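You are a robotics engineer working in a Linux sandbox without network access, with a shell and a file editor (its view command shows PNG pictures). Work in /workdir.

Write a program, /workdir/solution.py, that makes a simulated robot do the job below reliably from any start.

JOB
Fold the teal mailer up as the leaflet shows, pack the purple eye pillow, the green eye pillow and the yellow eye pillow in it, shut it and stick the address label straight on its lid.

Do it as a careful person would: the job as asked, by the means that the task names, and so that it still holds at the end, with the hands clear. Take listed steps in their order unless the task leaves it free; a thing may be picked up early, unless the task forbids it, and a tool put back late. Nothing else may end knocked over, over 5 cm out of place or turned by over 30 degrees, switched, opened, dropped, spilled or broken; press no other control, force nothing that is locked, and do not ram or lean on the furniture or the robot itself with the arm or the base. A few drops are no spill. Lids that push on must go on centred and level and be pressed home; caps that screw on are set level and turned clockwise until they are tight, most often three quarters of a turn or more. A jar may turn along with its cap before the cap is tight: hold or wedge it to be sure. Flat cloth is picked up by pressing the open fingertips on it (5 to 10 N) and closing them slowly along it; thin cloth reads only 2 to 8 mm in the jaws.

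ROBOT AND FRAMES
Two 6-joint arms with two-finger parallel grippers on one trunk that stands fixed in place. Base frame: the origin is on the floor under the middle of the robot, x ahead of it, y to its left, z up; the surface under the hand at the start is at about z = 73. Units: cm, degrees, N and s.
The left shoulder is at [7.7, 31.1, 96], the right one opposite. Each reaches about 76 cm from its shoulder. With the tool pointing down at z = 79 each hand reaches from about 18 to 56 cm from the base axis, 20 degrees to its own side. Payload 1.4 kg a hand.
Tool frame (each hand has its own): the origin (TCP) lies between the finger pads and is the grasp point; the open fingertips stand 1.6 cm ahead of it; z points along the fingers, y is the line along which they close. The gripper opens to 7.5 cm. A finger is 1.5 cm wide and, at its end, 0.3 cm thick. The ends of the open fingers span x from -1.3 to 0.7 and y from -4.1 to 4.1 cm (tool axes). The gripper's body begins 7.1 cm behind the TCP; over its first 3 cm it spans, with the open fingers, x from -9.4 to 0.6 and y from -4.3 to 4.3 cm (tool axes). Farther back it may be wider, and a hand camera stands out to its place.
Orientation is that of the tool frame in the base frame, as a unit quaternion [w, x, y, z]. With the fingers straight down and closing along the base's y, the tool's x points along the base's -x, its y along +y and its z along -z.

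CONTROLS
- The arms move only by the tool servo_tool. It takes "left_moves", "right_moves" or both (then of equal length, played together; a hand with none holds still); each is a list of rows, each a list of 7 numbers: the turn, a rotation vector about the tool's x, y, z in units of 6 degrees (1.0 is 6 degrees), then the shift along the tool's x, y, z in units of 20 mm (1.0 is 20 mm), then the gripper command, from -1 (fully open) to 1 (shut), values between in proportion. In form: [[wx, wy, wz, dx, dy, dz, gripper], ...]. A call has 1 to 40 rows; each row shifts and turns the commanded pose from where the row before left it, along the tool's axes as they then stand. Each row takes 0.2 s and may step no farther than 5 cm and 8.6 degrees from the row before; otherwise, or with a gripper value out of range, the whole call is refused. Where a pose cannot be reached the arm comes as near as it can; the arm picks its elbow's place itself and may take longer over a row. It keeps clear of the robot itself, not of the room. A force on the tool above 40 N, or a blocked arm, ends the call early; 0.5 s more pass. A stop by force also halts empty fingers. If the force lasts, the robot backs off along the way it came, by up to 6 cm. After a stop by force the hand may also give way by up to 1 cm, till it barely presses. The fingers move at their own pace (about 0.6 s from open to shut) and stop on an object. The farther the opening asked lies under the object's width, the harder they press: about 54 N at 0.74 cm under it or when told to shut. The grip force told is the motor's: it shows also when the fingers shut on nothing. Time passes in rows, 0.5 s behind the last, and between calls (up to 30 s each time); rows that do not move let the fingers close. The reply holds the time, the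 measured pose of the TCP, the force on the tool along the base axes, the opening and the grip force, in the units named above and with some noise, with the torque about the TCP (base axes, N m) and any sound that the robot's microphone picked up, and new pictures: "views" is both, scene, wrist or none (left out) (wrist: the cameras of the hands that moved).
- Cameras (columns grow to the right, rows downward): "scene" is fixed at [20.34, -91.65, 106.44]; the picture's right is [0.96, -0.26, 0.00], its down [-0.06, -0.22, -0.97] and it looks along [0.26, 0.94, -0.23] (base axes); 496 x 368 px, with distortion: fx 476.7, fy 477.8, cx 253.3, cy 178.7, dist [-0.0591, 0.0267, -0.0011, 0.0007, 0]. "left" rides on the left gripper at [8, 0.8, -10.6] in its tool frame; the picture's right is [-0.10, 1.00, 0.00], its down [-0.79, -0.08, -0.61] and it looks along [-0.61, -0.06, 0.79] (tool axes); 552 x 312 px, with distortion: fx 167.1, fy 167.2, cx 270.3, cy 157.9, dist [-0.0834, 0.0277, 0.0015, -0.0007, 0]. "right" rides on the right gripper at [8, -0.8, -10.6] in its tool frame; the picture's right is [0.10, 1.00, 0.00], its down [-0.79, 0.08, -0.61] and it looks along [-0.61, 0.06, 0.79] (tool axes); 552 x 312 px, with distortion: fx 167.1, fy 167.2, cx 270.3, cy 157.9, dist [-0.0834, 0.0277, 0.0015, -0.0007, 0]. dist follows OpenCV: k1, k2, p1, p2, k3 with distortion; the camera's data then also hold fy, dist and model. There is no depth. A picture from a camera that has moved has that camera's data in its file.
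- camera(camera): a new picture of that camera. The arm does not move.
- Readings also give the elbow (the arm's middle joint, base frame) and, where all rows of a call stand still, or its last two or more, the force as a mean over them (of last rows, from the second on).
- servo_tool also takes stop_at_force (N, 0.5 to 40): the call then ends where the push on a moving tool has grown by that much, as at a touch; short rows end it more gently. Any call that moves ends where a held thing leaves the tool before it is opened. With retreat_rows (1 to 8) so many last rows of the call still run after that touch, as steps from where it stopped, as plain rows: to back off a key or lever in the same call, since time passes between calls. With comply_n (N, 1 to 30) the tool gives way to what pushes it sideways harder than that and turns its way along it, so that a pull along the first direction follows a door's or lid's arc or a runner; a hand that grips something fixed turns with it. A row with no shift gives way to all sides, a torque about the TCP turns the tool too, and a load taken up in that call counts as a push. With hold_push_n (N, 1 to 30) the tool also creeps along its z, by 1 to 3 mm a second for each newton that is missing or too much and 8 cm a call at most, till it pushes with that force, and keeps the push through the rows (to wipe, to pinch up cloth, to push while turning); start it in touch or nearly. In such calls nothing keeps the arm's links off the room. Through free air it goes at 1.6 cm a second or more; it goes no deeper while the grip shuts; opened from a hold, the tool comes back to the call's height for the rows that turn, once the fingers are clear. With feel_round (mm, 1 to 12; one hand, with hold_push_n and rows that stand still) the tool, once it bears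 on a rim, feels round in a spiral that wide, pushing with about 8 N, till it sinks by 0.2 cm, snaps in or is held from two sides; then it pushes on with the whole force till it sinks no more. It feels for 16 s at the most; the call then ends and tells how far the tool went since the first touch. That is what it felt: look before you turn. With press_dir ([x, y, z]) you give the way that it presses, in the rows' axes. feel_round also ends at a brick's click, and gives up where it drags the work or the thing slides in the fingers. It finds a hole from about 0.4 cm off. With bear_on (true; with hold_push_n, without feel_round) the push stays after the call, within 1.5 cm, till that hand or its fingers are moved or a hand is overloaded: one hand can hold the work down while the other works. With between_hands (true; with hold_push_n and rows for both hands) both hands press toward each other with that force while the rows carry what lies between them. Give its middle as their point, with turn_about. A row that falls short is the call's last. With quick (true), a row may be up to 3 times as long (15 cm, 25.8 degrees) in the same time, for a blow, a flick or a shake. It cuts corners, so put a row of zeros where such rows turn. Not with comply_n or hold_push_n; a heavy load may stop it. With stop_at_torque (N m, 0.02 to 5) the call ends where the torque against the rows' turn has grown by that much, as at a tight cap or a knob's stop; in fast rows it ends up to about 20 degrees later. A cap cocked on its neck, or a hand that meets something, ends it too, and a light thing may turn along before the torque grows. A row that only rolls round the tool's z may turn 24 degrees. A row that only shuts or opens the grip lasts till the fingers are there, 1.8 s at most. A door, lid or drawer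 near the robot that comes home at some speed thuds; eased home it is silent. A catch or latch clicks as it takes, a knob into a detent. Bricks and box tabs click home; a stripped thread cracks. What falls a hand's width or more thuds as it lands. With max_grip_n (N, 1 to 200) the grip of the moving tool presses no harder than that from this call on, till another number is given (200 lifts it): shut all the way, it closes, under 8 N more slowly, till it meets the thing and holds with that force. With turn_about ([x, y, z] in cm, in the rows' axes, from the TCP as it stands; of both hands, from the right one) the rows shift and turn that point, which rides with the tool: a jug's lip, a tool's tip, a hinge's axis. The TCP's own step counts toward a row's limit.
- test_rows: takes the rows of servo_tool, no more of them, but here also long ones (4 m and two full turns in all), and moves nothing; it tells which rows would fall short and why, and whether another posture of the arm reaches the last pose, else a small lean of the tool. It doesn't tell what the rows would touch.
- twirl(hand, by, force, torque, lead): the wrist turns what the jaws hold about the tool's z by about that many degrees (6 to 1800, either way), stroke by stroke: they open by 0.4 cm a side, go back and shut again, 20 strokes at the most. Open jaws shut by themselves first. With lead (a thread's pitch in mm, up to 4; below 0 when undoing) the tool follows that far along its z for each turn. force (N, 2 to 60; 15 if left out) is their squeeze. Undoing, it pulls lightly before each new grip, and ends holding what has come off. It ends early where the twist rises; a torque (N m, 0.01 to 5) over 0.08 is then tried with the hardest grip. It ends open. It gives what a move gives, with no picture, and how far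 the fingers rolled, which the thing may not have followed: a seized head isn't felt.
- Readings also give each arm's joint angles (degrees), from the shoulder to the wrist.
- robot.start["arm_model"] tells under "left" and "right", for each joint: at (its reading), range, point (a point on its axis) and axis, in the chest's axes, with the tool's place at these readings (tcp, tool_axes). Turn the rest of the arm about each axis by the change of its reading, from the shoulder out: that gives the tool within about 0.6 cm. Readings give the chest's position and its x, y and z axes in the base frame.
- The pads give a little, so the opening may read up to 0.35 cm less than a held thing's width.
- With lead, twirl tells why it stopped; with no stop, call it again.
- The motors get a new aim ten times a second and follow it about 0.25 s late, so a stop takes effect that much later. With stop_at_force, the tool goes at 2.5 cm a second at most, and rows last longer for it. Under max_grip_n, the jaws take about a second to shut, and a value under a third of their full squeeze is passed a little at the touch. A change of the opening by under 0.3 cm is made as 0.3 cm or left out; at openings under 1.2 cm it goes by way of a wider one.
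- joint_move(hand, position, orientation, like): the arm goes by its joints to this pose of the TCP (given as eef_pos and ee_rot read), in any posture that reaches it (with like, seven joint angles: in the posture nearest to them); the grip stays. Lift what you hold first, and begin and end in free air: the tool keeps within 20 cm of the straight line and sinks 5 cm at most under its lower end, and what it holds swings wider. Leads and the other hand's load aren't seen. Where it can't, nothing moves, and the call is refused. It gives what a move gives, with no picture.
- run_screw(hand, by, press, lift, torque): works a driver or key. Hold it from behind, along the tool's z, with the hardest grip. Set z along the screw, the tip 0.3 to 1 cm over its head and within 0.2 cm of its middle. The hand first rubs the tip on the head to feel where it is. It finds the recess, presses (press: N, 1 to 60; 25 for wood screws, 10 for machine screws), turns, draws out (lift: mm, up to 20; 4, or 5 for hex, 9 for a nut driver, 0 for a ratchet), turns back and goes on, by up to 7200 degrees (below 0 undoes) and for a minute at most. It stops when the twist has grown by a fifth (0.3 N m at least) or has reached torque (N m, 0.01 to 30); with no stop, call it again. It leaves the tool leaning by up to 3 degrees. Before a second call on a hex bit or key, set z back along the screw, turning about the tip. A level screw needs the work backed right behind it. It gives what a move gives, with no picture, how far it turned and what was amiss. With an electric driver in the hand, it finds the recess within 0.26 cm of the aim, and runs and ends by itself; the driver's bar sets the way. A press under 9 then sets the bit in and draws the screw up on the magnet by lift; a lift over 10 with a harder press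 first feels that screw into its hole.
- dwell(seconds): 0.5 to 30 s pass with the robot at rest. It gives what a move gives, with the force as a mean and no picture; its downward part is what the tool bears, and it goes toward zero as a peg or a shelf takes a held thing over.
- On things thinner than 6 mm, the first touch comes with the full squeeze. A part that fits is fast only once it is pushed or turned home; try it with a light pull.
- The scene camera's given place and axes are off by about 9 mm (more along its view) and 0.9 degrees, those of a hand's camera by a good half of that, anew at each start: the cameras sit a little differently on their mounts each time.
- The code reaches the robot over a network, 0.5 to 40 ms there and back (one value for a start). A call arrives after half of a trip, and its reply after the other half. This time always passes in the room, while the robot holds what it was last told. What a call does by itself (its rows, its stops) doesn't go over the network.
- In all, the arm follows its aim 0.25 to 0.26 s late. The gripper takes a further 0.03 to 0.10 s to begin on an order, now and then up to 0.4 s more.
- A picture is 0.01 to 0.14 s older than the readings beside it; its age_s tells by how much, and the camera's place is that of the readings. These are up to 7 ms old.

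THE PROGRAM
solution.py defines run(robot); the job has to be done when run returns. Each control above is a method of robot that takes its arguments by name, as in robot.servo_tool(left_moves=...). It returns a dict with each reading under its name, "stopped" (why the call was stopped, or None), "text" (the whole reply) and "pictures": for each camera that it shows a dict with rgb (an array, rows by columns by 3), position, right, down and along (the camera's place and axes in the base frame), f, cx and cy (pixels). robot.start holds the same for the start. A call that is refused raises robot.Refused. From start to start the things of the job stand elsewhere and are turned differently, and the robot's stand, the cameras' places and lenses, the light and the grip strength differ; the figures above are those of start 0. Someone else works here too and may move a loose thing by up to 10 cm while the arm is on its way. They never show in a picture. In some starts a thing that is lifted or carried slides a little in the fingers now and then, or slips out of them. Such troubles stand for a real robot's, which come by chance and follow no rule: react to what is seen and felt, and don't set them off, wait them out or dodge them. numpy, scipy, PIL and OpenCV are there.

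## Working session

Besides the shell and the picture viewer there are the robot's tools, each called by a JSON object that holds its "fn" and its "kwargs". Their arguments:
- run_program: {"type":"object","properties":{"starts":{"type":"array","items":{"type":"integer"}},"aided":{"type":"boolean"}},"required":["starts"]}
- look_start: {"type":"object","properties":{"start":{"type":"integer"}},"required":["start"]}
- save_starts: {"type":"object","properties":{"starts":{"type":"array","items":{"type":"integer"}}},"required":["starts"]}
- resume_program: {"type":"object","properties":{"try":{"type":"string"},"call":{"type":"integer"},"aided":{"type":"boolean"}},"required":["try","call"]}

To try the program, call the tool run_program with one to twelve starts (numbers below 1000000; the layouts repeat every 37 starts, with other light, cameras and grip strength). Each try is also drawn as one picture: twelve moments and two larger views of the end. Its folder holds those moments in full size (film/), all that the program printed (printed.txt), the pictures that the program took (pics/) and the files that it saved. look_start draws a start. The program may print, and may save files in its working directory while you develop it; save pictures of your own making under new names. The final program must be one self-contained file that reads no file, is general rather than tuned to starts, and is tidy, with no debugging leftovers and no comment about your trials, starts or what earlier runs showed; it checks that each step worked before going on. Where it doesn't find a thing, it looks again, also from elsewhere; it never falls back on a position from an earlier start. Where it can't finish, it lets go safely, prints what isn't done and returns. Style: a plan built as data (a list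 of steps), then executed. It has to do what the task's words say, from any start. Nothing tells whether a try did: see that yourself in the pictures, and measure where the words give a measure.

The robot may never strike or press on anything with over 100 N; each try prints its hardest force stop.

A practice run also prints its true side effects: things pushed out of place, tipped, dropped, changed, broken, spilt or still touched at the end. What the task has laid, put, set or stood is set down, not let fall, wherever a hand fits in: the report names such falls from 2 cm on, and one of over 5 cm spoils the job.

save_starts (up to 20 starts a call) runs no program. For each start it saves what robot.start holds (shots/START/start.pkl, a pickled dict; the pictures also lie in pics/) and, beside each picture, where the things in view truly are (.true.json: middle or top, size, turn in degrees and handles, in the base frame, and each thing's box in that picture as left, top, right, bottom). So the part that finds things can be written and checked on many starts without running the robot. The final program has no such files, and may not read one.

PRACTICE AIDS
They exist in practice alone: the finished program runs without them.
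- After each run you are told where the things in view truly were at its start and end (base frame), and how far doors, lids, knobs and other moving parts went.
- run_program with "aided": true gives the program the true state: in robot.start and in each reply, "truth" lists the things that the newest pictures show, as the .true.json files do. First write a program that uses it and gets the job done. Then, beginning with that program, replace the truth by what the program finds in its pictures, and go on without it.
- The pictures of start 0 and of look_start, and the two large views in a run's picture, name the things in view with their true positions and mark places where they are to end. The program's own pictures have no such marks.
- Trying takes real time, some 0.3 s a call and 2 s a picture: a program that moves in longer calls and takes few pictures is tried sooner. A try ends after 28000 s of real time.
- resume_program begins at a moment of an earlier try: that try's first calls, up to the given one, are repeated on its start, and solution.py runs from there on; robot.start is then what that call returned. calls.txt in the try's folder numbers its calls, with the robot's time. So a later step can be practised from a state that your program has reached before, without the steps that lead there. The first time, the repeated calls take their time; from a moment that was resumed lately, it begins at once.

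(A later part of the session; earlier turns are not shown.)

```bash
cd /workdir && cat src/8a_survey.py src/8c_finish.py
```

```text
# ---------------------------------------------------------------- finding the things and making room

# Joint angles, alike for both arms, from which the hand cameras see the table in many different ways.
SURVEY = [(0, 21, 112, 69, 40, -85), (26, 42, 83, 15, 42, -79), (11, 19, 141, -41, 70, -100),
          (63, 19, 138, -35, 144, -43), (26, 4, 123, 54, 113, -95), (61, 49, 84, 74, 141, -70),
          (9, 19, 143, -24, 36, 101), (62, 6, 102, 55, 111, 58), (33, 63, 36, 80, 51, 33), (-4, 46, 68, 82, 71, 38)]
UPRIGHT = {'front': 90, 'back': 90}
ROLLED = {h: {f'{h} {name}': 90 for name in ('outer', 'top', 'inner', 'front ear', 'back ear')} for h in HANDS}
TRAY = {**UPRIGHT, **ROLLED[LEFT], **ROLLED[RIGHT]}
# For each part of the work: its waypoints, the creases that are bent by then, and the x that suit it, best first.
PARTS = {'flat': (flat_work, {}, (37, 35.5, 34, 32.5, 31)),
         'front': (front_work, {'back': 70}, (41, 42.5, 39.5)),
         RIGHT: (lambda card: side_work(card, RIGHT), UPRIGHT, (41, 39.5, 42.5)),
         LEFT: (lambda card: side_work(card, LEFT), {**UPRIGHT, **ROLLED[RIGHT]}, (41, 39.5, 42.5)),
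         'pack': (pack_work, TRAY, (39.5, 41, 38)),
         'lid': (lid_work, TRAY, (48, 46.5, 45)),
         'shut': (shut_work, TRAY, (43.5, 45, 42))}


def balls_round(points, radius):
    return np.c_[points, np.full(len(points), radius)]


def room_to(block, balls):
    return (block.distance(balls[:, :3]) - balls[:, 3]).min()


class Surveyor(Worker):
    """Finds the things and decides where each part of the work is done."""

    def survey(self):
        """Picture the flat card from many sides and calibrate the arms and cameras on it."""
        self.card, self.blocks = None, {'things': Block((45, 0, TABLE + 3), 0, (60, 140, 10), 0)}
        self.home(*HANDS)
        shots = [self.eyes.shoot(camera) for camera in (SCENE, *HANDS)]
        for h in HANDS:
            for q in SURVEY:
                self.go(h, Way(*self.arm[h].true(vec(*q), np.zeros(len(ERROR_SPREAD)))))
                shots.append(self.eyes.shoot(h))
            self.home(h)
        shots += [self.eyes.shoot(camera) for camera in (*HANDS, SCENE)]
        self.eyes.reset()
        card = find_flat([self.eyes.view(shot) for shot in shots[-3:]])
        self.require(card, 'the mailer is not in sight')
        card, agree = self.eyes.calibrate(shots[::-1], card)
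        counts = [sum(a for shot, a in zip(shots[::-1], agree) if shot.camera == h) for h in HANDS]
        self.require(min(sum(agree[:3]), sum(agree[-3:])) >= 2 and min(counts) >= 8, 'the pictures do not agree')
        self.find_things([self.eyes.view(shot) for shot in shots], card)

    def scan(self, h):
        """Views of the table on the side of a hand."""
        views = []
        for x, y, tilt, lean in ((30, 22, 0, 0), (34, 40, -15, 0), (46, 38, -35, -5), (46, 16, -35, 5)):
            self.go(h, Way(vec(x, SIDE[h] * y, 95), Card(0, 0, 0).ori(tilt, SIDE[h] * lean)))
            views += self.views(h)
        return views

    def seek(self, name, views=()):
        """Find a pillow or the label anywhere on its side of the table, from other places if need be."""
        for _ in range(3):
            if views and name == 'label':
                found = find_label(views, vec(50, -36, TABLE + FEEDER[2]), 30, on_feeder=True)
            else:
                found = views and find_pillow(views, name, vec(44, 22, TABLE + PILLOW[2] / 2), 38)
            if found:
                return found
            views = self.scan(RIGHT if name == 'label' else LEFT)
        raise Trouble(f'the {name} {"" if name == "label" else "pillow "}is not in sight')

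    def find_things(self, views, card):
        pillows = {colour: self.seek(colour, views) for colour in COLOURS}
        foam = find_foam(views) or find_foam(self.scan(LEFT))
        foam = foam or Block((40, max(pillow.centre[1] for pillow in pillows.values()) + 12, TABLE + 2), 0, FOAM)
        others, self.edge = surroundings(self.seek('label', views), foam), foam.centre[0] - FOAM_TO_EDGE
        self.card, self.blocks = card, {**pillows, **others, 'leaflet': find_leaflet(views[:1], card)}

    def crowding(self, part, places):
        """How much room the card and the hands lack for a part of the work, with the card at each place."""
        work, angles, _ = PARTS[part]
        blocks = {name: block for name, block in self.blocks.items() if name not in COLOURS}
        if part not in ('pack', 'lid', 'shut'):
            blocks['parked'] = Block((43.5, blocks['foam'].centre[1] - 7, TABLE - 4), 0, (22.4, 19, 11.6), -.3)
        card, turns, shifts = Card(0, 0, 0).copy(angles=angles), rot(EZ, places[:, 2]), places[:, None] * (1, 1, 0)
        points = card.cloud()[::5] @ flip(turns) + shifts
        lack = sum((np.maximum(1.5 + min(4 * block.room, 0) - block.distance(points), 0) ** 2).sum(1)
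                   for block in blocks.values())
        corners = card.corners().reshape(-1, 3) @ flip(turns) + shifts
        lack += 30 * np.maximum(1.2 - blocks['leaflet'].distance(corners).min(1), 0) ** 2
        lack += 10 * np.maximum(self.edge + 6.7 - places[:, 0], 0) ** 2
        for h, ways in work(card).items():
            p = np.array([way.point() for way in ways]) @ flip(turns) + shifts
            R = turns[:, None] @ np.array([way.R for way in ways])
            Q = self.arm[h].solve(p.reshape(-1, 3), R.reshape(-1, 3, 3))
            room = clearance(self.arm[h].balls(Q, 2), blocks=blocks)
            room['table'] = np.minimum(Arm.margin(Q) - 4, (Q[:, 2] - 40) / 2) / 4
            lack = lack + (np.maximum(.5 - np.array(list(room.values())), 0) ** 2).sum(0).reshape(len(p), -1).sum(1)
        return lack

    def choose_sites(self):
        """The folding keeps to the right of the room that the pillows need."""
        last = None
        for part, (_, _, xs) in PARTS.items():
            places = vec(*itertools.product(xs, range(-14, 15, 2), (0, -8, 8, -16)))
            x, y, yaw = places.T
            liked = min(self.blocks['foam'].centre[1] - 50, 1) if part not in ('pack', 'lid', 'shut') else 1
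            cost = .03 * (x - xs[0]) ** 2 + .006 * (y - liked) ** 2 + .004 * yaw ** 2
            cost += .3 * (places != last).any(1) + (0 if last is None else .004 * (yaw - last[2]) ** 2)
            last = self.sites[part] = places[(self.crowding(part, places) + cost).argmin()]

    def needed_room(self):
        """Balls that fill what the card and the left hand will take up low over the table."""
        cards, balls = [self.card.copy((self.card.place() + self.sites['flat']) / 2)], []
        for part in ('flat', 'front', RIGHT, LEFT):
            work, angles, _ = PARTS[part]
            cards.append(Card(*self.sites[part]).copy(angles=angles))
            for way in work(cards[-1])[LEFT]:
                balls.append(np.column_stack(self.arm[LEFT].balls(self.arm[LEFT].joints(way), way.o)[:2]))
        balls = np.vstack(balls + [balls_round(card.cloud(), .8) for card in cards])
        return balls[balls[:, 2] - balls[:, 3] < TABLE + 4]

    def parking(self, colour, balls):
        """Free places for a pillow in three rows beside the foam, best first, each with the room left to the balls."""
        others = [block for name, block in self.blocks.items() if name != colour]
        points, spots = self.card.cloud(), []
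        for x, y in itertools.product((35, 43.5, 52), self.blocks['foam'].centre[1] - np.arange(9.8, 24, 1.)):
            spot = Block((x, y, TABLE + PILLOW[2] / 2), 90, PILLOW, 0)
            rim = spot.centre + vec(*itertools.product((-6, -3, 0, 3, 6), (-4.2, 0, 4.2), (0,))) @ spot.R.T
            if min(block.distance(rim).min() for block in others) > .9 and spot.distance(points).min() > 1.5:
                spots.append((min(room_to(spot, balls), 1.5), spot))
        return sorted(spots, key=lambda found: .02 * abs(found[1].centre[0] - 43) - found[0])

    def clear_pillows(self):
        """Lay aside the pillows that would be in the way, and first those that take up the places for them."""
        balls, loose = self.needed_room(), list(COLOURS)
        for _ in range(5):
            rooms = {colour: room_to(self.blocks[colour], balls) for colour in loose}
            spots = {colour: found for colour in loose if (found := self.parking(colour, balls))}
            if not spots or min(rooms.values()) > .3:
                return
            colour = max(spots, key=lambda colour: spots[colour][0][0] + 1.2 * (rooms[colour] <= .3))
            best = spots[colour][0][0]
            if best < rooms[colour] <= .3 or self.transfer(colour, [s for r, s in spots[colour] if r > best - 1], 55):
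                loose.remove(colour)
            else:
                self.drag(colour)

    def pillow_grips(self, colour, spots, steepest):
        """How to grip a pillow and how to set it down at one of the spots; None if there is no room for that."""
        pillow, limits = self.blocks.pop(colour), {'card': self.card.raised(), 'elbow': SURE_ELBOW}

        def take(*grip):
            return [pillow_grip(pillow, *grip).but(z * EZ) for z in (0, 4, 7)]

        def put(spot, *grip):
            way = pillow_grip(spot, *grip).but(o=6.3)
            return [way, way.but(4 * EZ), way.but(way.R[:, 2] * (-8 if limits['card'] else -4))]

        found = None
        for tilt in (t for t in (0, -10, 10, -20, 20, -32, 32, -44, 44, -55, 55) if abs(t) <= steepest):
            grip, room = self.choose(LEFT, take, (0, 180), [tilt], [0], (0, 8, -8), (0, 14, -14), fingers=True,
                                     **limits)
            if room > 0:
                goal, room = self.choose(LEFT, put, spots, (180, 0), [tilt], [0], (0, -8, 8, -12, 12), **limits)
                if room > 0:
                    found = grip, put(*goal)[0].but(o=0), goal[0]
                    break
        self.blocks[colour] = pillow
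        return found

    def see_pillow(self, colour):
        """Look closely at a pillow; tells whether it still lies where it was thought to."""
        before = self.blocks[colour]
        now = find_pillow(self.views(LEFT), colour, before.centre, 15) or self.seek(colour)
        now.yaw = before.yaw + wrap(now.yaw - before.yaw, 180)
        self.blocks[colour] = Block(now.centre, now.yaw, PILLOW, 0)
        return norm(now.centre - before.centre) < 1.5 and abs(now.yaw - before.yaw) < 8

    def transfer(self, colour, spots, steepest):
        """Take a pillow to one of the spots; False if it cannot be gripped for that."""
        for _ in range(4):
            found = self.pillow_grips(colour, spots, steepest)
            if not found:
                return False
            grip, goal, spot = found
            self.go(LEFT, pillow_grip(self.blocks[colour], *grip).but(7 * EZ))
            if self.see_pillow(colour) and self.carry_pillow(colour, pillow_grip(self.blocks[colour], *grip), goal):
                self.blocks[colour] = spot
                return True
        raise Trouble(f'the {colour} pillow keeps getting away')

    def carry_pillow(self, colour, way, goal):
        """Tells whether the pillow stayed in the fingers until it was set down."""
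        def holds():
            return abs(self.gap(LEFT, 5.1) - 5.2) < .8

        self.move(LEFT, way.but(3 * EZ), way.but(1.6 * EZ))
        self.driver.settle(LEFT, .25)
        self.move(LEFT, way, way.but(o=0), hold=6, grip=12)
        self.move(LEFT, way.but(4.5 * EZ, o=0), speed=12)
        pillow, walled = self.blocks.pop(colour), self.card.raised() is not None
        try:
            if holds():
                self.arm[LEFT].load = pillow_balls(pillow, way)
                self.go(LEFT, goal.but(vec(0, 0, TABLE + 9.5 - goal.p[2] if walled else 4.5)))
            arrived = holds()
            if arrived:
                self.move(LEFT, goal.but(2 * EZ))
                self.driver.settle(LEFT, .25)
                self.move(LEFT, goal, speed=4, hold=1)
                arrived = holds()
        finally:
            self.arm[LEFT].load, self.blocks[colour] = np.zeros((0, 5)), pillow
        self.move(LEFT, self.way[LEFT].but(o=6.3), hold=2)
        self.move(LEFT, self.way[LEFT].but(self.way[LEFT].R[:, 2] * (-8 if walled else -4)), grip=200)
        if not arrived:
            self.blocks[colour] = self.seek(colour)
        return arrived

    def drag(self, colour):
        """Draw a pillow that cannot be gripped where it lies into the open part of the left arm's reach."""
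        def make(along, tilt, roll):
            pillow = self.blocks[colour]
            heading = np.degrees(np.arctan2(*(pillow.centre - self.arm[LEFT].base)[1::-1]))
            R = rot(EZ, heading) @ rot(EY, tilt) @ rot(EZ, roll) @ DOWN
            return [Way(pillow.centre + pillow.R @ vec(along, 0, PILLOW[2] / 2 + z), R, 0, tip()) for z in (4, .6)]

        def cost(shift):
            path = pillow.centre + np.linspace(shift / 3, shift, 3)[:, None] + outline
            room = min(*(block.distance(path).min() for block in others), card.query(path)[0].min() - 2 if card else 9)
            return norm(pillow.centre + shift - goal) + 4 * max(2 - room, 0)

        pillow, card = self.blocks[colour], self.card.raised()
        others = [block for block in self.blocks.values() if block is not pillow]
        outline = vec(*itertools.product((-5.9, -2, 2, 5.9), (-2.7, 2.7), (0,))) @ pillow.R.T
        goal = vec(42, self.blocks['foam'].centre[1] - 15, TABLE)
        shift = min((rot(EZ, a) @ EX * far for a in range(0, 360, 20) for far in (5, 9)), key=cost)
        nearer = np.sign(shift @ pillow.R[:, 0])
        grip, _ = self.choose(LEFT, make, (3 * nearer, 0, -3 * nearer), (0, -20, -35, -50, 20), (0, 30, -30, 60, -60),
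                              card=card, fingers=True, elbow=SURE_ELBOW)
        self.go(LEFT, make(*grip)[0])
        if self.see_pillow(colour):
            way = make(*grip)[1].but(-.6 * EZ)
            self.move(LEFT, way.but(2 * EZ), way, way.but(F=-3 * EZ), way.but(shift, F=-3 * EZ), speed=5)
            self.lift(LEFT, 6 * EZ)
            self.blocks[colour].centre += shift
            self.see_pillow(colour)


# ---------------------------------------------------------------- packing, shutting and labelling

class Job(Folder):
    def __init__(self, robot):
        super().__init__(robot)
        self.packed, self.labelled = [], False

    def pack(self, colour):
        """Lay a pillow on top of those in the tray, by way of a handier place if need be."""
        for _ in range(4):
            if colour in self.packed:
                return
            self.inspect(LEFT)
            if self.transfer(colour, [stacked(self.card, len(self.packed))], 20):
                self.see_pillow(colour)
                u, v, _ = (self.blocks[colour].centre - self.card.centre) @ self.card.axes()
                self.require(abs(u) < 4 and abs(v) < 5, f'the {colour} pillow is not in the tray')
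                self.packed.append(colour)
                del self.blocks[colour]
                return
            spots = [spot for _, spot in self.parking(colour, balls_round(self.card.cloud(), 6))]
            self.transfer(colour, spots[:12:2], 55) or self.drag(colour)
        raise Trouble(f'the {colour} pillow cannot be gripped')

    def fold_tuck(self):
        if self.bent('tuck', 40):
            return
        self.approach(LEFT, lambda: tuck_grip(self.card, 0, 3, 12))
        a = max(self.card.angle['tuck'], 0)
        self.move(LEFT, tuck_grip(self.card, a, 3, 12), tuck_grip(self.card, a, 3))
        self.driver.settle(LEFT, .2)
        self.move(LEFT, tuck_grip(self.card, a).slack(), hold=4, grip=200)
        self.require_grip(LEFT, 'tuck flap')
        self.move(LEFT, *(tuck_grip(self.card, b) for b in np.linspace(a, 104, 8)[1:]), turn=25, hold=2)
        self.move(LEFT, tuck_grip(self.card, 85), tuck_grip(self.card, 70), tuck_grip(self.card, 52).slack())
        self.move(LEFT, tuck_grip(self.card, 52, 2.5), tuck_grip(self.card, 52, 2.5, 13))
        self.check(LEFT, {'tuck': 51}, 38, doubt=6)

    def start_wing(self, h):
        """Bend a wing so far that a finger can go on to push it from outside."""
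        name = f'{h} wing'
        if self.bent(name, 30):
            return
        self.approach(h, lambda: wing_grip(self.card, h, max(self.card.angle[name], 3), 3.5, 17.5))
        a = max(self.card.angle[name], 3)
        self.move(h, wing_grip(self.card, h, a, 3.5))
        self.move(h, wing_grip(self.card, h, a).slack(), hold=4, grip=20)
        self.require_grip(h, 'wing')
        self.move(h, *(wing_grip(self.card, h, b) for b in np.linspace(15, 78, 5)), turn=25, hold=2)
        self.move(h, wing_grip(self.card, h, 37).slack())
        self.move(h, wing_grip(self.card, h, 37, 2.5), wing_grip(self.card, h, 37, 2.5, 17), grip=200)
        self.expect({name: 38}, 6)

    def fold_wing(self, h):
        """Push a wing flat against the lid and take both between the fingers, while the other hand bears the push."""
        g, held = OTHER[h], self.way[OTHER[h]]
        self.approach(h, lambda: beside_lid(self.card, h, self.card.angle['lid'], 1.7, 16.5))
        ways = [behind_wing(self.card, h, a, 37) for a in (37, 48, 60, 75, 90, 105, 120, 135, 150, 160)]
        bearing = [held.but(F=held.F - way.F, T=held.T - np.cross(way.p - held.p, way.F) / 100) for way in ways]
        self.driver.move({h: ways, g: bearing}, speed=5)
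        self.driver.move({h: lid_grip(self.card, h, 0, 0), g: held}, hold=4)
        self.move(h, lid_grip(self.card, h, 0, 1.6 * (h == LEFT)), grip=200)
        self.expect({f'{h} wing': 172, 'lid': 0}, 2)
        self.require_grip(h, 'lid and its wing', .75, .35)

    def off_wing(self, h, a, gap):
        self.move(h, beside_lid(self.card, h, a, 2.1, 6.7), hold=1)
        self.move(h, beside_lid(self.card, h, a, gap, 9.2), beside_lid(self.card, h, a, gap, 15), speed=5)
        self.expect({f'{h} wing': 98})

    def crease_lid(self):
        """Bend the lid forward, and slide the box to its last site on the way back."""
        self.move(LEFT, *(lid_grip(self.card, LEFT, a) for a in (0, 10, 20, 30, 45, 58)), turn=20, hold=2)
        self.require_grip(LEFT, 'lid and its wing', .75, .35)
        self.card = self.card.copy(self.sites['shut'])
        self.move(LEFT, lid_grip(self.card, LEFT, 37, .3), lid_grip(self.card, LEFT, 29, 0), speed=6, turn=20)
        self.off_wing(LEFT, 29, 3.4)
        self.check(LEFT, {'lid': 28}, 18, doubt=5)

    def bend_tuck(self):
        """The right hand pinches the tuck flap towards the lid, against the left hand behind the box."""
        def together(*stages, speed):
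            ways = [straddle(card, *stage) for stage in stages]
            stops = [stop.but(F=-card.towards(1, 0) * max(way.F @ card.towards(1, 0) - .3, 0)) for way in ways]
            self.driver.move({LEFT: stops, RIGHT: ways}, speed=speed)

        def over():
            return straddle(self.card, self.card.angle['lid'], self.card.angle['tuck'], 3.9, -20, 7.5).slack(3 * EZ)

        self.go(LEFT, backstop(self.card).but(self.card.towards(1.5, 0, 1)))
        self.approach(RIGHT, over)
        card, stop, a = self.card, backstop(self.card), self.card.angle['lid']
        self.move(LEFT, stop)
        self.move(RIGHT, over().but(-2.4 * EZ))
        for h in HANDS:
            self.driver.settle(h)
        together((max(a, 42), 56, 3.9, -20, 7.5), (max(a, 50), 62, 3.9, -20, 7.5), (55, 72, 3.8, -20, 7.5), speed=5)
        together((56, 85, 3.7, -22), (56, 100, 3.6, -24), (56, 117, 3.5, -24), speed=4)
        self.driver.move({LEFT: stop, RIGHT: self.way[RIGHT].slack(F=-1.5 * EZ)}, hold=2)
        self.expect({'lid': 53, 'tuck': 114}, 6, {'lid': a, 'tuck': 52})

    def lower_lid(self):
        """Turn the pinched lid down until the tuck flap has gone in behind the front wall."""
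        for _ in range(5):
            self.require(self.look(RIGHT), 'the mailer is not in sight')
            self.require_bent('tuck', 102, 140)
            a = self.card.angle['lid']
            if a >= 70:
                return
            step, way = min(74 - a, 12), self.way[RIGHT]
            self.move(RIGHT, way.turned(self.card.at(6.65, 0, 6.66), rot(self.card.towards(0, -1), step)), speed=4,
                      hold=2)
            self.expect({'lid': a + .8 * step, 'tuck': self.card.angle['tuck']}, 4)
        raise Trouble('the lid does not go down')

    def press_lid(self):
        """The front finger lets the tuck flap go and the rear one pushes the lid home."""
        card, way = self.card, self.way[RIGHT]
        side, hinge = -np.sign(way.at[1]), card.at(6.65, 0, 6.66)
        way = way.but(p=way.point(tip(side * way.o / 2)), o=6, at=tip(3 * side), F=-4 * EZ)
        self.move(RIGHT, way, hold=2)
        for a, tilt, push in ((80, -22, 4), (90, -5, 5)):
            p = way.turned(hinge, rot(card.towards(0, -1), a - card.angle['lid'])).p
            self.move(RIGHT, way.but(p=p, R=straddle(card, a, 90, 3, tilt).R, F=-push * EZ), speed=4)
        self.move(RIGHT, self.way[RIGHT].but(F=-15 * EZ), hold=3)
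        self.lift(RIGHT, 8 * EZ)
        self.lift(LEFT, card.towards(1, 3, 7))
        self.expect({'tuck': 90, 'left wing': 90, 'right wing': 90}, 3, {'lid': 50, 'tuck': 55})
        self.check(RIGHT, {'lid': 90}, 64, doubt=8)

    def press_home(self):
        self.approach(RIGHT, lambda: on_label(self.card, -5, -15).but(6 * EZ))
        way = on_label(self.card.copy(angles={'lid': 90}), -5, -15)
        self.move(RIGHT, way.but(F=-4 * EZ), way.but(F=-18 * EZ), speed=4, hold=3)
        self.lift(RIGHT, 9 * EZ)
        self.check(RIGHT, {'lid': 90}, 82, doubt=8)

    def see_label(self):
        """Look closely at the label on its feeder; tells whether it still lies where it was thought to."""
        before = self.blocks['label']
        now = find_label(self.views(RIGHT), before.centre, 15, on_feeder=True) or self.seek('label')
        self.blocks.update(label=now, feeder=feeder_under(now))
        return norm(now.centre - before.centre) < 1.5 and abs(now.yaw - before.yaw) < 8

    def take_label(self):
        def make(hold):
            label = self.blocks['label']
            return [label_grip(label, hold, 3).but(label.R @ shift) for shift in (vec(-5, 0, 2), ZERO)]

        def margin(hold):
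            ways = *make(hold), laying(self.card, hold, 33, 3), laying(self.card, hold, 6)
            return min(8, *(Arm.margin(self.arm[RIGHT].solve(way.point(), way.R)) for way in ways))

        if self.labelled or RIGHT in self.held:
            return
        for _ in range(4):
            hold = max(map(label_hold, (0, 15, -15, 30, -30)), key=margin)
            self.go(RIGHT, make(hold)[0])
            if self.see_label():
                break
        (far, way), label = make(hold), self.blocks['label']
        self.move(RIGHT, far.but(-2 * EZ), way)
        self.driver.settle(RIGHT)
        self.move(RIGHT, way.but(o=0), hold=4, grip=20)
        self.move(RIGHT, way.but(label.R @ vec(-.5, 0, 2), o=0), speed=3)
        self.move(RIGHT, way.but(label.R @ vec(-2, 0, 7), o=0), speed=6)
        self.held[RIGHT] = hold
        if not self.see_hold():
            self.go(RIGHT, far.but(3 * EZ, o=0))
            left_over = find_label(self.views(RIGHT), label.centre, 5, on_feeder=True)
            if left_over and norm(left_over.centre - label.centre) < 2:
                del self.held[RIGHT]
                raise Trouble('the label has stayed on its feeder')

    def watch(self, point, axes):
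        choice, _ = self.choose(LEFT, lambda *choice: [watching(point, axes, *choice)], (0, -8, -16, -24),
                                (0, -45, -90, 45, -135), elbow=55)
        self.go(LEFT, watching(point, axes, *choice))

    def spot_label(self, centre, axes):
        """Find the label from the left hand, whose camera's pose is corrected by the edges of the box."""
        views = self.views(LEFT)
        fit = Fit(self.card, views, card_spread(.1, .3))
        return find_label(fit.views if fit.share > .6 else views, centre, 9, axes)

    def see_hold(self):
        """Look how the label sits in the fingers, in which it may have slid; tells whether it was seen there."""
        self.go(RIGHT, showing(self.card))
        swing, along, across = self.held[RIGHT]
        p, R = self.driver.point(RIGHT, tip()), self.driver.pose(RIGHT)[1]
        axes = frame(-R[:, 1], x=R[:, 2]) @ rot(EY, 5)
        centre = p - axes @ rot(EZ, -swing) @ vec(along, across, 0)
        self.watch(centre, axes)
        label = self.spot_label(centre, axes)
        seen = label and norm(label.centre - centre) < 4.5 and abs(label.yaw + swing) < 40
        if seen:
            self.held[RIGHT] = -label.yaw, *((p - label.centre) @ axes @ label.R)[:2]
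        return seen

    def lay_label(self):
        """The far end goes on first."""
        if self.labelled:
            return
        self.approach(RIGHT, lambda: laying(self.card, self.held[RIGHT], 33, 3))
        card, hold = self.card, self.held[RIGHT]
        self.move(RIGHT, laying(card, hold, 33, 1.5))
        self.driver.settle(RIGHT)
        self.labelled = True
        self.move(RIGHT, *(laying(card, hold, a) for a in (33, 25, 15, 6)), speed=3)

    def release_label(self):
        """The left hand pins the label while the right one lets go."""
        if RIGHT not in self.held:
            return
        with contextlib.suppress(Trouble):
            self.tap_label(2.8)
        card, opened = self.card, self.way[RIGHT].but(.5 * EZ, o=1.4)
        del self.held[RIGHT]
        self.move(RIGHT, opened, hold=2)
        (away,), _ = self.choose(RIGHT, lambda away: [opened.but(card.towards(*away))],
                                 ((-5, 0, .5), (-4.3, -1, 1), (-3.6, -2, 1.5), (-3, -3, 2)))
        self.move(RIGHT, opened.but(card.towards(*away)), speed=3, grip=200)
        self.lift(RIGHT, card.towards(-2, -8, 6))
        self.home(RIGHT)
        self.lift(LEFT, 2 * EZ)

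    def tap_label(self, u):
        tilts, _ = self.choose(LEFT, lambda *tilts: [on_label(self.card, u, *tilts)], (0, 15, -15), (20, 0, 40),
                               (-30, -60, -90, 60))
        way = on_label(self.card, u, *tilts)
        self.go(LEFT, way.but(3 * EZ))
        self.move(LEFT, way.but(EZ), way, way.but(F=-8 * EZ), speed=5)

    def press_label(self):
        for u in (0, -3):
            self.tap_label(u)
            self.lift(LEFT, 3 * EZ)

    def check_label(self):
        self.watch(on_lid(self.card, 0), self.card.axes())
        self.check(LEFT, {'lid': 90}, 82, doubt=4)
        label = self.spot_label(on_lid(self.card, 0), self.card.axes())
        off = norm(label.centre - on_lid(self.card, 0)) if label else np.inf
        self.labelled = off < 5
        self.require(self.labelled, 'the label is not to be seen on the lid')
        self.require(abs(label.yaw) < 8 and off < 2.5, 'the label is askew')
```

```bash
cd /workdir && ls runs/143_start239 runs/143_start239/pics | tr '\n' ' '; sed -n 170,232p runs/143_start239/calls.txt | cut -c1-200
```

```text
runs/143_start239: calls.txt film film.png pics printed.txt solution.py  runs/143_start239/pics: 000_left.json 000_left.png 000_right.json 000_right.png 000_scene.json 000_scene.png 003_scene.json 003_scene.png 004_left.json 004_left.png 005_right.json 005_right.png 007_left.json 007_left.png 010_left.json 010_left.png 012_left.json 012_left.png 014_left.json 014_left.png 017_left.json 017_left.png 019_left.json 019_left.png 023_left.json 023_left.png 026_left.json 026_left.png 028_left.json 028_left.png 030_left.json 030_left.png 034_right.json 034_right.png 037_right.json 037_right.png 039_right.json 039_right.png 041_right.json 041_right.png 044_right.json 044_right.png 046_right.json 046_right.png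 050_right.json 050_right.png 053_right.json 053_right.png 055_right.json 055_right.png 057_right.json 057_right.png 060_left.json 060_left.png 061_right.json 061_right.png 062_scene.json 062_scene.png 065_left.json 065_left.png 078_left.json 078_left.png 093_left.json 093_left.png 109_right.json 109_right.png 110_scene.json 110_scene.png 115_left.json 115_left.png 116_right.json 116_right.png 117_scene.json 117_scene.png 120_right.json 120_right.png 121_scene.json 121_scene.png 125_left.json 125_left.png 126_right.json 126_right.png 127_scene.json 127_scene.png 129_left.json 129_left.png 130_scene.json 130_scene.png 143_left.json 143_left.png 144_scene.json 144_scene.png 146_right.json 146_right.png 147_scene.json 147_scene.png 150_left.json 150_left.png 151_scene.json 151_scene.png 161_left.json 161_left.png 162_scene.json 162_scene.png 167_left.json 167_left.png 168_right.json 168_right.png 169_scene.json 169_scene.png 171_right.json 171_right.png 172_scene.json 172_scene.png 175_left.json 175_left.png 176_scene.json 176_scene.png 186_left.json 186_left.png 187_scene.json 187_scene.png 189_right.json 189_right.png 190_scene.json 190_scene.png 200_left.json 200_left.png 201_scene.json 201_scene.png 203_left.json 203_left.png 204_scene.json 204_scene.png 214_left.json 214_left.png 215_right.json 215_right.png 216_scene.json 216_scene.png 218_left.json 218_left.png 219_scene.json 219_scene.png 228_left.json 228_left.png 229_right.json 229_right.png 230_scene.json 230_scene.png 232_left.json 232_left.png 233_scene.json 233_scene.png 245_left.json 245_left.png 246_right.json 246_right.png 247_scene.json 247_scene.png 249_left.json 249_left.png 250_scene.json 250_scene.png 170 283.9 s servo_tool
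171 288.4 s servo_tool
172 290.0 s servo_tool
173 291.5 s servo_tool
174 293.0 s servo_tool
175 298.2 s servo_tool
176 301.5 s servo_tool
177 301.5 s camera
178 301.5 s camera
179 309.2 s servo_tool
180 309.2 s camera
181 309.2 s camera
182 312.3 s servo_tool
183 313.6 s servo_tool
184 314.7 s servo_tool
185 315.4 s servo_tool
186 316.7 s servo_tool
187 318.7 s servo_tool
188 325.1 s servo_tool
189 327.6 s servo_tool
190 327.6 s camera
191 327.6 s camera
192 327.6 s camera
193 332.3 s servo_tool
194 332.3 s camera
195 332.4 s camera
196 335.1 s servo_tool
197 335.8 s servo_tool
198 336.9 s servo_tool
199 337.6 s servo_tool
200 339.0 s servo_tool
201 340.9 s servo_tool
202 346.6 s servo_tool
203 347.3 s servo_tool
204 347.3 s camera
205 347.3 s camera
206 347.4 s camera
207 351.9 s servo_tool
208 351.9 s camera
209 351.9 s camera
210 354.5 s servo_tool
211 355.2 s servo_tool
212 356.3 s servo_tool
213 357.0 s servo_tool
214 358.4 s servo_tool
215 360.1 s servo_tool
216 360.8 s servo_tool
217 362.2 s servo_tool
218 363.7 s servo_tool
219 367.2 s servo_tool
220 368.8 s servo_tool
221 368.8 s camera
222 368.9 s camera
223 368.9 s camera
224 373.0 s servo_tool
225 373.0 s camera
226 373.1 s camera
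227 375.2 s servo_tool
228 376.4 s servo_tool
229 377.5 s servo_tool
230 378.3 s servo_tool
231 379.6 s servo_tool
232 381.1 s servo_tool
```

```bash
cd /workdir && python3 sh2.py 3 143_239 167l 168r 169s 175l 176s 186l 187s 189r 190s 200l 201s 203l 204s 214l 216s && cat runs/143_start239/printed.txt; cat sh2.py; cat rs.py
```

```text
Could not slide the mailer back: the left hand does not hold the lid. Not done: slide the mailer back, fold the front and the right side, fold the left side, pack the purple eye pillow, pack the green eye pillow, pack the yellow eye pillow, fold the flaps of the lid, tuck the lid in, press the lid home, stick the label on, take the hands away.
"""sh2.py cols RUN_S 12l 13s ... RUN_S ... -> v/a.png"""
import cv2,numpy as np,glob,sys
cols=int(sys.argv[1]); T=[]
for n in sys.argv[2:]:
    if '_' in n: d=n.replace('_','_start'); continue
    p=glob.glob(f'/workdir/runs/{d}/pics/{int(n[:-1]):03d}_{n[-1]}*.png')[0]; im=cv2.imread(p)
    im=cv2.resize(im[60:340] if 'scene' in p else im,(400,226),interpolation=cv2.INTER_AREA); cv2.putText(im,n,(5,18),0,.6,(0,255,255),2); T.append(im)
T+=[T[0]*0]*(-len(T)%cols); cv2.imwrite('/workdir/v/a.png',np.vstack([np.hstack(T[i:i+cols]) for i in range(0,len(T),cols)]))
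"""rs.py DIR... : replay the survey of a run from its pictures; cache the calibration. load(d) -> Rec"""
import os; os.environ['OMP_NUM_THREADS']='1'; os.environ['OPENBLAS_NUM_THREADS']='1'
import prog; from prog import *; import json,glob,pickle,sys,time; from dry import Mock
cv2.setNumThreads(1)
class Rec:
    def __init__(s,d):
        s.d=d='/workdir/runs/'+d.replace('_','_start') if not d.startswith('/') else d; s.n=int(d.split('start')[-1]); s.name=d.split('/')[-1].replace('start','')
        s.files=sorted(glob.glob(d+'/pics/*.png'),key=lambda f:int(f.split('/')[-1].split('_')[0])); s.job=Job(Mock(s.n%37))
        s.num=[int(f.split('/')[-1].split('_')[0]) for f in s.files]; s.cam=[f.split('_')[-1][:-4] for f in s.files]
        pat=['scene','left','right']+['left']*10+['right']*10+['left','right','scene']
        s.first=next((i for i in range(6) if s.cam[i:i+26]==pat),None)
        s.stand={h:(s.job.arm[h].joints(home(h)),7.5) for h in HANDS}
    def shot(s,i,o=7.5):
        f=s.files[i]; cam=s.cam[i]; pic=json.load(open(f[:-3]+'json')); pic['rgb']=cv2.imread(f)[...,::-1].copy()
        sh=Shot(s.job.driver,cam,pic); sh.stand=dict(s.stand)
        if cam!=SCENE:
            eye,axes=given_pose(pic); off,turn=s.job.eyes.mount[cam]; R=axes@turn.T; sh.stand[cam]=(s.job.arm[cam].inverse(eye-R@off,R),o)
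        return sh
    def survey_shots(s): return [s.shot(i) for i in range(s.first,s.first+26)]
    def calibrate(s):
        f=s.d+'/calib.pkl'; e=s.job.eyes
        if not os.path.exists(f):
            shots=s.survey_shots(); card=find_flat([e.view(x) for x in shots[-3:]]); card,agree=e.calibrate(shots[::-1],card)
            pickle.dump((e.errors,e.covariance,card.place(),sum(agree)),open(f,'wb'))
        e.errors,e.covariance,place,s.agree=pickle.load(open(f,'rb')); s.card=Card(*place)
        for h in HANDS: s.job.driver.recalibrate(h,e.errors[UNKNOWNS[h]][:-6])
        return s
    def views(s): return [s.job.eyes.view(x) for x in s.survey_shots()]
    def view(s,num,o=7.5): return s.job.eyes.view(s.shot(s.num.index(num),o))
def load(d): return Rec(d).calibrate()
def cached(): return sorted(f.split('/')[-2].replace('start','') for f in glob.glob('/workdir/runs/*/calib.pkl'))
if __name__=='__main__':
    for d in sys.argv[1:]:
        t=time.time(); r=Rec(d)
        if r.first is None: print(d,'no survey'); continue
        try: r.calibrate(); print(r.name,r.agree,r.card.place().round(1),f'{time.time()-t:.0f}s',flush=True)
        except Exception as e: print(d,'fail',repr(e))
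```

View /workdir/v/a.png

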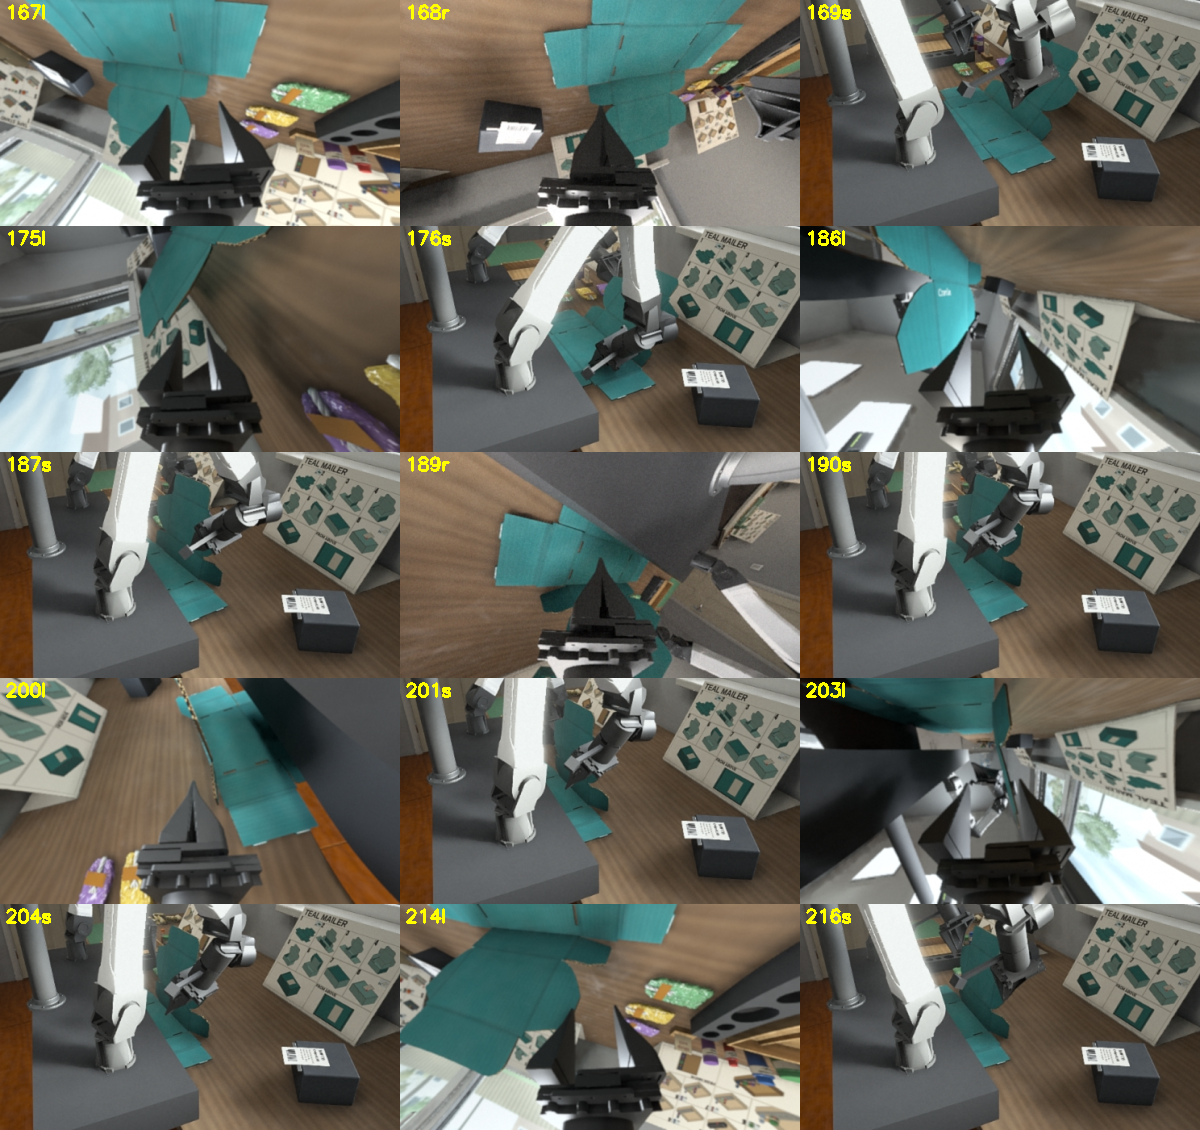

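```bash
cd /workdir && grep -l "out of reach" runs/1[0-4]*/log.txt | while read f; do d=$(basename $(dirname $f)); n=${d##*start}; echo "$d L$((n%37)) $(grep -c 'out of reach' $f)"; done | tr '\n' ';'; echo; cat P6.py; cat S.sh; sed -n 1,200p dev.py | head -120
```

```text
106_start47 L10 2;106_start57 L20 6;106_start60 L23 1;134_start32 L32 5;138_start201 L16 2;
import sys; sys.path.insert(0,'/workdir')
from dev import *
def run(robot):
    S=int(os.getcwd().split('_start')[-1]) if '_start' in os.getcwd() else 0
    play(robot,until=3 if S in (201,205,208) else 6,attempts=1)
# S.sh run : one line per start + troubles
for d in /workdir/runs/$1_start*; do echo "== ${d##*_}"; grep -E "^\[|TROUBLE|STOP|GAVE|Error|!!|force\[|short" $d/log.txt | awk '/^\[/{last=$0; if($0~/END/)print; next} {if(last!=""){print last; last=""} print}' | sed 's/  */ /g; s/ (the readings.*//; s/the force on the tool passed its limit at//; s/stopped in //' | cut -c1-${W:-130}; done
"""Development wrapper: logging, truth comparison, resuming."""
import sys,pickle,glob,time,traceback,os
sys.path.insert(0,'/workdir')
import prog
from prog import *
np.set_printoptions(precision=1,suppress=True,linewidth=200)
TRUE={'front':'front wall','back':'back wall','lid':'lid','tuck':'tuck flap'}
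for w in HANDS: TRUE.update({f'{w} front ear':w+' front ear',f'{w} back ear':w+' back ear',f'{w} outer':w+' outer wall',f'{w} top':w+' wall top',f'{w} inner':w+' inner wall',f'{w} wing':w+' lid wing'})
def short(n): return n if ' ' not in n else n[0].upper()+''.join(w[0] for w in n.split()[1:])
def log(*a):
    with open('log.txt','a') as f: print(*[round(x,2) if isinstance(x,float) else x for x in a],file=f)
class Proxy:
    loud=30
    def __init__(s,robot,n=0): s.r=robot; s.start=robot.start; s.Refused=robot.Refused; s.n=n; s.truth={}; s.pillows=[]; s.pics=0; s.clock=robot.start['clock']; s.said=set(); s.was={}
    def __getattr__(s,name):
        def call(**k):
            s.n+=1; r=getattr(s.r,name)(**k); s.clock=r.get('clock',s.clock); s.pics+=len(r.get('pictures') or ()) if name=='camera' else 0
            if name=='camera':
                T=r.get('truth') or []; T=T['things'] if isinstance(T,dict) else T
                s.truth.update({t['name'].replace('teal mailer ',''):t for t in T}); s.pillows=[t for t in T if t['name']=='eye pillow']
                for t in T:
                    if t['name'] in('address label','foam insert') and 'centre' in t:
                        if norm(vec(*t['centre'])-s.was.setdefault(t['name'],t['centre']))>.5: log('    MOVED',t['name'],s.was[t['name']],t['centre']); s.was[t['name']]=t['centre']
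            if r.get('stopped'): log('    STOP',r['stopped'][:70],'of',len(k.get('left_moves') or k.get('right_moves') or ()))
            for h in HANDS:
                if name=='servo_tool' and h+'_moves' in k and norm(vec(*r[h+'_ft_force']))>s.loud: log(f'    force[{s.n}]',h,vec(*r[h+'_ft_force']).round())
            for l in r['text'].split('\n'):
                if any(w in l for w in('leant','click','thud','crack','out of reach','fell short','struck')) and l not in s.said: log('    !!',l[:130]); s.said.add(l)
            return r
        return call
class Dev(Job):
    gauge=None; extra=True
    @property
    def P(s): return s.driver.robot
    def true_place(s):
        m=s.P.truth.get('teal mailer')
        if m and s.gauge:
            e,t=s.gauge; return np.r_[e[:2]+(rot(EZ,e[2]-t[2])@vec(*(vec(*m['centre'][:2])-t[:2]),0))[:2],wrap(m['yaw']+90+e[2]-t[2])]
    def to_mine(s,p):
        e,t=s.gauge; return vec(*e[:2],0)+rot(EZ,e[2]-t[2])@(vec(*p)-vec(*t[:2],0))
    def survey(s):
        super().survey(); m=s.P.truth.get('teal mailer')
        if m: s.gauge=s.card.place(),vec(*m['centre'][:2],m['yaw']+90)
        log('   card',s.card.place(),'true',s.gauge and s.gauge[1],{n:(*b.centre[:2].round().astype(int).tolist(),round(b.yaw)) for n,b in s.blocks.items()},'foot',s.blocks['leaflet'].centre[0]-10)
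    def choose_sites(s): super().choose_sites(); log('   sites',{k:v.tolist() for k,v in s.sites.items()})
    def views(s,*cams): s.P.truth={}; s.seen=super().views(*cams); return s.seen
    def look(s,*hands,aim=None,**k):
        before,unsure,rivals=s.card,dict(s.unsure),s.rivals; t0=time.process_time(); ok=super().look(*hands,aim=aim,**k); T=s.P.truth; tp=s.true_place(); f=prog.LAST[0]
        ang={n:T[k]['now'] for n,k in TRUE.items() if k in T}
        txt=' '.join(f'{short(n)}={ang[n]:.0f}'+(f'({s.card.angle[n]:.0f})' if abs(ang[n]-s.card.angle[n])>3.5 else '') if n in ang else f'{short(n)}=?{s.card.angle[n]:.0f}' for n in NAMES[1:] if (abs(ang[n])>3 or abs(s.card.angle[n])>3 if n in ang else not T and abs(s.card.angle[n])>3) and not(n in ang and 'top' in n or n in ang and abs(ang[n]-90)<6 and abs(s.card.angle[n]-90)<6 and n in TRAY and s.card.angle[n.split()[0]+' outer' if ' ' in n else 'left outer']>80))
        tilt=T.get('teal mailer',{}).get('tilt',0)
        log(f'   look#{s.P.pics-len(s.seen)}',''.join(h[0] for h in hands),'' if ok else 'UNSEEN',f'{f.matched}/{f.missed}',s.card.place(),'err' if tp is not None else '',(s.card.place()-tp) if tp is not None else '',f'tilt {tilt}' if tilt>1 else '',txt,('off '+str(s.arm[aim].offset)) if aim and norm(s.arm[aim].offset)>.25 else '')
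        pickle.dump(dict(card=before,rivals=rivals,unsure=unsure,after=s.card,views=[pack(v) for v in s.seen],fitted=[(v.p,v.R) for v in f.views],true=(tp,ang)),open(f'look{s.P.pics-len(s.seen):03d}.pkl','wb'))
        return ok
    def note(s,tag,*hands,cams=(SCENE,)):
        """extra pictures and the true state, without the program learning from them"""
        s.P.truth={}; n=s.P.pics
        for c in cams: s.eyes.shoot(c)
        T=s.P.truth; log(f'   note#{n}',tag,s.true_place(),T.get('teal mailer',{}).get('tilt'),' '.join(f'{short(n)}={T[k]["now"]:.0f}' for n,k in TRUE.items() if k in T and abs(T[k]['now'])>3 and not(n in TRAY and abs(T[k]['now']-90)<(3 if 'ear' in n or 'left' in n else 0.0))))
        for h in hands: w=s.way[h]; log('      ',h,'err',s.driver.point(h,w.at)-w.p,'rot',np.degrees(to_rotvec(s.driver.pose(h)[1]@w.R.T)),'o',s.driver.opening(h),'F',vec(*s.driver.last[h+'_ft_force']).round(),*(('q',s.driver.q(h).round()) if Arm.margin(s.driver.q(h))<10 else ()))
    def trace(s,step,*args,cams=(SCENE,RIGHT),skip=0):
        move=s.driver.move; n=[0]
        def traced(ways,*a,**k):
            move(ways,*a,**k); n[0]+=1
            if n[0]>skip: s.note(f'{step} {n[0]}',*ways,cams=cams)
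        s.driver.move=traced
        try: getattr(s,step)(*args)
        except Trouble as e: log('  TROUBLE',e)
        finally: del s.driver.move
    def gap(s,h,e):
        o=super().gap(h,e); s.gaps.append(o); return o
    def hold_down(s,*a):
        super().hold_down(*a); w=s.way[RIGHT]; log('   pin err',s.driver.point(RIGHT,w.at)-w.p)
    def pinch_up(s,h,way,*a):
        ok=super().pinch_up(h,way,*a); log('   pinch',ok,s.gaps); s.gaps=[]; return ok
    def route(s,h,goal,opening):
        v=super().route(h,goal,opening)
        if prog.LAST[1]>.3: log('   route short',prog.LAST[1])
        return v
    def see_pillow(s,c):
        ok=super().see_pillow(c); b=s.blocks[c]; t=min(s.P.pillows,key=lambda t:norm(s.to_mine(t['centre'])-b.centre),default=None) if s.gauge else None
        log(f'   pillow#{s.P.pics-1}',c,ok,b.centre,round(b.yaw),*(('err',b.centre-s.to_mine(t['centre']),round(wrap(b.yaw-t['yaw']-90,180)),'tilt',t['tilt']) if t else ())); return ok
    def see_label(s):
        ok=super().see_label(); b=s.blocks['label']; t=s.P.truth.get('address label')
        log(f'   label#{s.P.pics-1}',ok,b.centre,round(b.yaw),*(('err',b.centre-s.to_mine(t['centre']),round(wrap(b.yaw-t['yaw']-90,180))) if t and s.gauge else ())); return ok
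    def carry_pillow(s,c,way,goal): ok=super().carry_pillow(c,way,goal); log('   carried',c,way.p,'->',goal.p,ok,s.gaps); s.gaps=[]; return ok
    def shut_side(s,h):
        s.note('rolled',h,cams=(SCENE,h)); s.gaps=[]
        try: super().shut_side(h)
        finally: log('   shut',s.gaps); s.gaps=[]
    def latch_side(s,h):
        super().latch_side(h); log('   latch',s.gaps); s.gaps=[]; s.note('latched',h,cams=(SCENE,h))
    def seat_side(s,h): super().seat_side(h); s.note('seated',h,cams=(SCENE,h))
    def see_hold(s):
        h=s.held[RIGHT]; ok=super().see_hold(); log(f'   hold#{s.P.pics-1}',bool(ok),vec(*h),'->',vec(*s.held[RIGHT]),'label',{k:v for k,v in s.P.truth.get('address label',{}).items() if k in('yaw','tilt')}); return ok
    def check_label(s):
        try: super().check_label()
        finally:
            t,f=s.P.truth.get('address label'),prog.LAST[2]; o=on_lid(s.card,0)
            log(f'   LABEL#{s.P.pics-1}',f and((f.centre-o)@s.card.axes(),f.yaw),'true',t and s.gauge and((s.to_mine(t['centre'])-o)@s.card.axes(),round(wrap(t['yaw']+90+s.gauge[0][2]-s.gauge[1][2]-s.card.yaw,180),1),t['tilt'],t['foot_top_z']))
    def drag(s,c): log('   drag',c); super().drag(c)
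def pack(v):
    v=copy.copy(v); v.rgb=np.float16(v.rgb); v.coarse=None; return v
def unpack(v):
    v=copy.copy(v); v.rgb=np.float32(v.rgb); return v
def find_label(*a,f=prog.find_label,**k): prog.LAST[2]=f(*a,**k); return prog.LAST[2]
prog.find_label=find_label
prog.LAST=[None,0,None]; _track=prog.track
def track(*a): prog.LAST[0]=_track(*a); return prog.LAST[0]
prog.track=track
def dump(job,where):
    P=job.driver.robot; keep=job.driver.last; job.driver.robot=None; job.seen=None; job.driver.last={k:v for k,v in keep.items() if k not in('pictures','truth')}
    pickle.dump((job.__dict__,where),open(f'state{P.n:04d}.pkl','wb')); job.driver.robot=P; job.driver.last=keep
def play(robot,resume=None,until=None,cls=Dev,attempts=None,then=None):
    where=(0,0); t0=time.time()
    if resume:
        d,n=resume; job=cls.__new__(cls); job.__dict__,where=pickle.load(open(glob.glob(f'/workdir/runs/{d}/state{n:04d}.pkl')[0],'rb')); job.driver.robot=Proxy(robot,n)
    else: job=cls(Proxy(robot))
    job.gaps=[]; P=job.driver.robot; job.driver.__dict__.setdefault('adrift',set()); job.__dict__.setdefault('rivals',[]); job.__dict__.setdefault('labelled',False); job.__dict__.setdefault('clicks_before',{})
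    if resume: job.driver.last=robot.start if 'left_eef_pos' in robot.start else job.driver.last
```

```bash
cd /workdir && sed -n 128,172p runs/143_start239/calls.txt | awk '{printf "%s %s %s; ", $1,$2,substr($4,1,5)}'; echo; echo; sed -n 108,135p runs/143_start267/calls.txt | awk '{printf "%s %s %s; ", $1,$2,substr($4,1,5)}'; echo; ls -d runs/1[2-4]*start* | while read d; do n=${d##*start}; l=$((n%37)); case $l in 8|16|17|20|22) echo "$d L$l $(tail -1 $d/printed.txt | cut -c1-110)";; esac; done
```

```text
128 212.2 servo; 129 214.7 servo; 130 214.7 camer; 131 214.7 camer; 132 218.0 servo; 133 219.3 servo; 134 221.9 servo; 135 225.8 servo; 136 228.8 servo; 137 230.7 servo; 138 232.6 servo; 139 235.8 servo; 140 235.8 camer; 141 235.8 camer; 142 236.8 servo; 143 238.7 servo; 144 242.7 servo; 145 244.2 servo; 146 244.2 camer; 147 244.2 camer; 148 244.3 camer; 149 246.3 servo; 150 246.3 camer; 151 246.3 camer; 152 250.0 servo; 153 252.6 servo; 154 252.6 camer; 155 252.7 camer; 156 255.9 servo; 157 257.2 servo; 158 259.8 servo; 159 263.7 servo; 160 266.8 servo; 161 268.5 servo; 162 270.4 servo; 163 273.6 servo; 164 273.6 camer; 165 273.6 camer; 166 275.6 servo; 167 275.6 camer; 168 275.7 camer; 169 279.5 servo; 170 283.9 servo; 171 288.4 servo; 172 290.0 servo; 

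108 182.4 servo; 109 184.8 servo; 110 186.9 servo; 111 186.9 camer; 112 187.0 camer; 113 188.9 servo; 114 188.9 camer; 115 189.0 camer; 116 192.6 servo; 117 195.2 servo; 118 195.2 camer; 119 195.2 camer; 120 198.5 servo; 121 199.8 servo; 122 202.9 servo; 123 207.0 servo; 124 208.6 dwell; 125 209.3 joint; 126 210.2 joint; 127 210.9 servo; 128 212.4 servo; 129 213.9 servo; 130 217.7 servo; 131 219.2 servo; 132 219.2 camer; 133 219.3 camer; 134 219.3 camer; 135 221.5 servo; 
runs/121_start53 L16 
runs/122_start53 L16 
runs/123_start53 L16 
runs/124_start22 L22 gave up: fold the front and the right side
runs/124_start90 L16 
runs/124_start94 L20 
runs/134_start119 L8 
runs/134_start131 L20 
runs/134_start133 L22 
runs/135_start133 L22 
runs/136_start133 L22 prog.Trouble: the mailer is not in sight
runs/137_start201 L16 Could not raise the back wall: a pose is out of reach. Not done: raise the back wall, crease the back wall, sl
runs/137_start202 L17 The mailer is folded, packed, shut and labelled.
runs/137_start205 L20 Could not raise the back wall: a pose is out of reach. Not done: raise the back wall, crease the back wall, sl
runs/137_start207 L22 The mailer is folded, packed, shut and labelled.
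runs/138_start201 L16 gave up: raise the back wall
runs/139_start238 L16 The mailer is folded, packed, shut and labelled.
runs/139_start242 L20 The mailer is folded, packed, shut and labelled.
runs/140_start230 L8 The mailer is folded, packed, shut and labelled.
runs/143_start239 L17 Could not slide the mailer back: the left hand does not hold the lid. Not done: slide the mailer back, fold th
runs/143_start244 L22 Could not lay the mailer straight: a pose is out of reach. Not done: lay the mailer straight, raise the back w
runs/143_start267 L8 Could not raise the back wall: the mailer is not in sight. Not done: raise the back wall, crease the back wall
runs/143_start279 L20 The mailer is folded, packed, shut and labelled.
```

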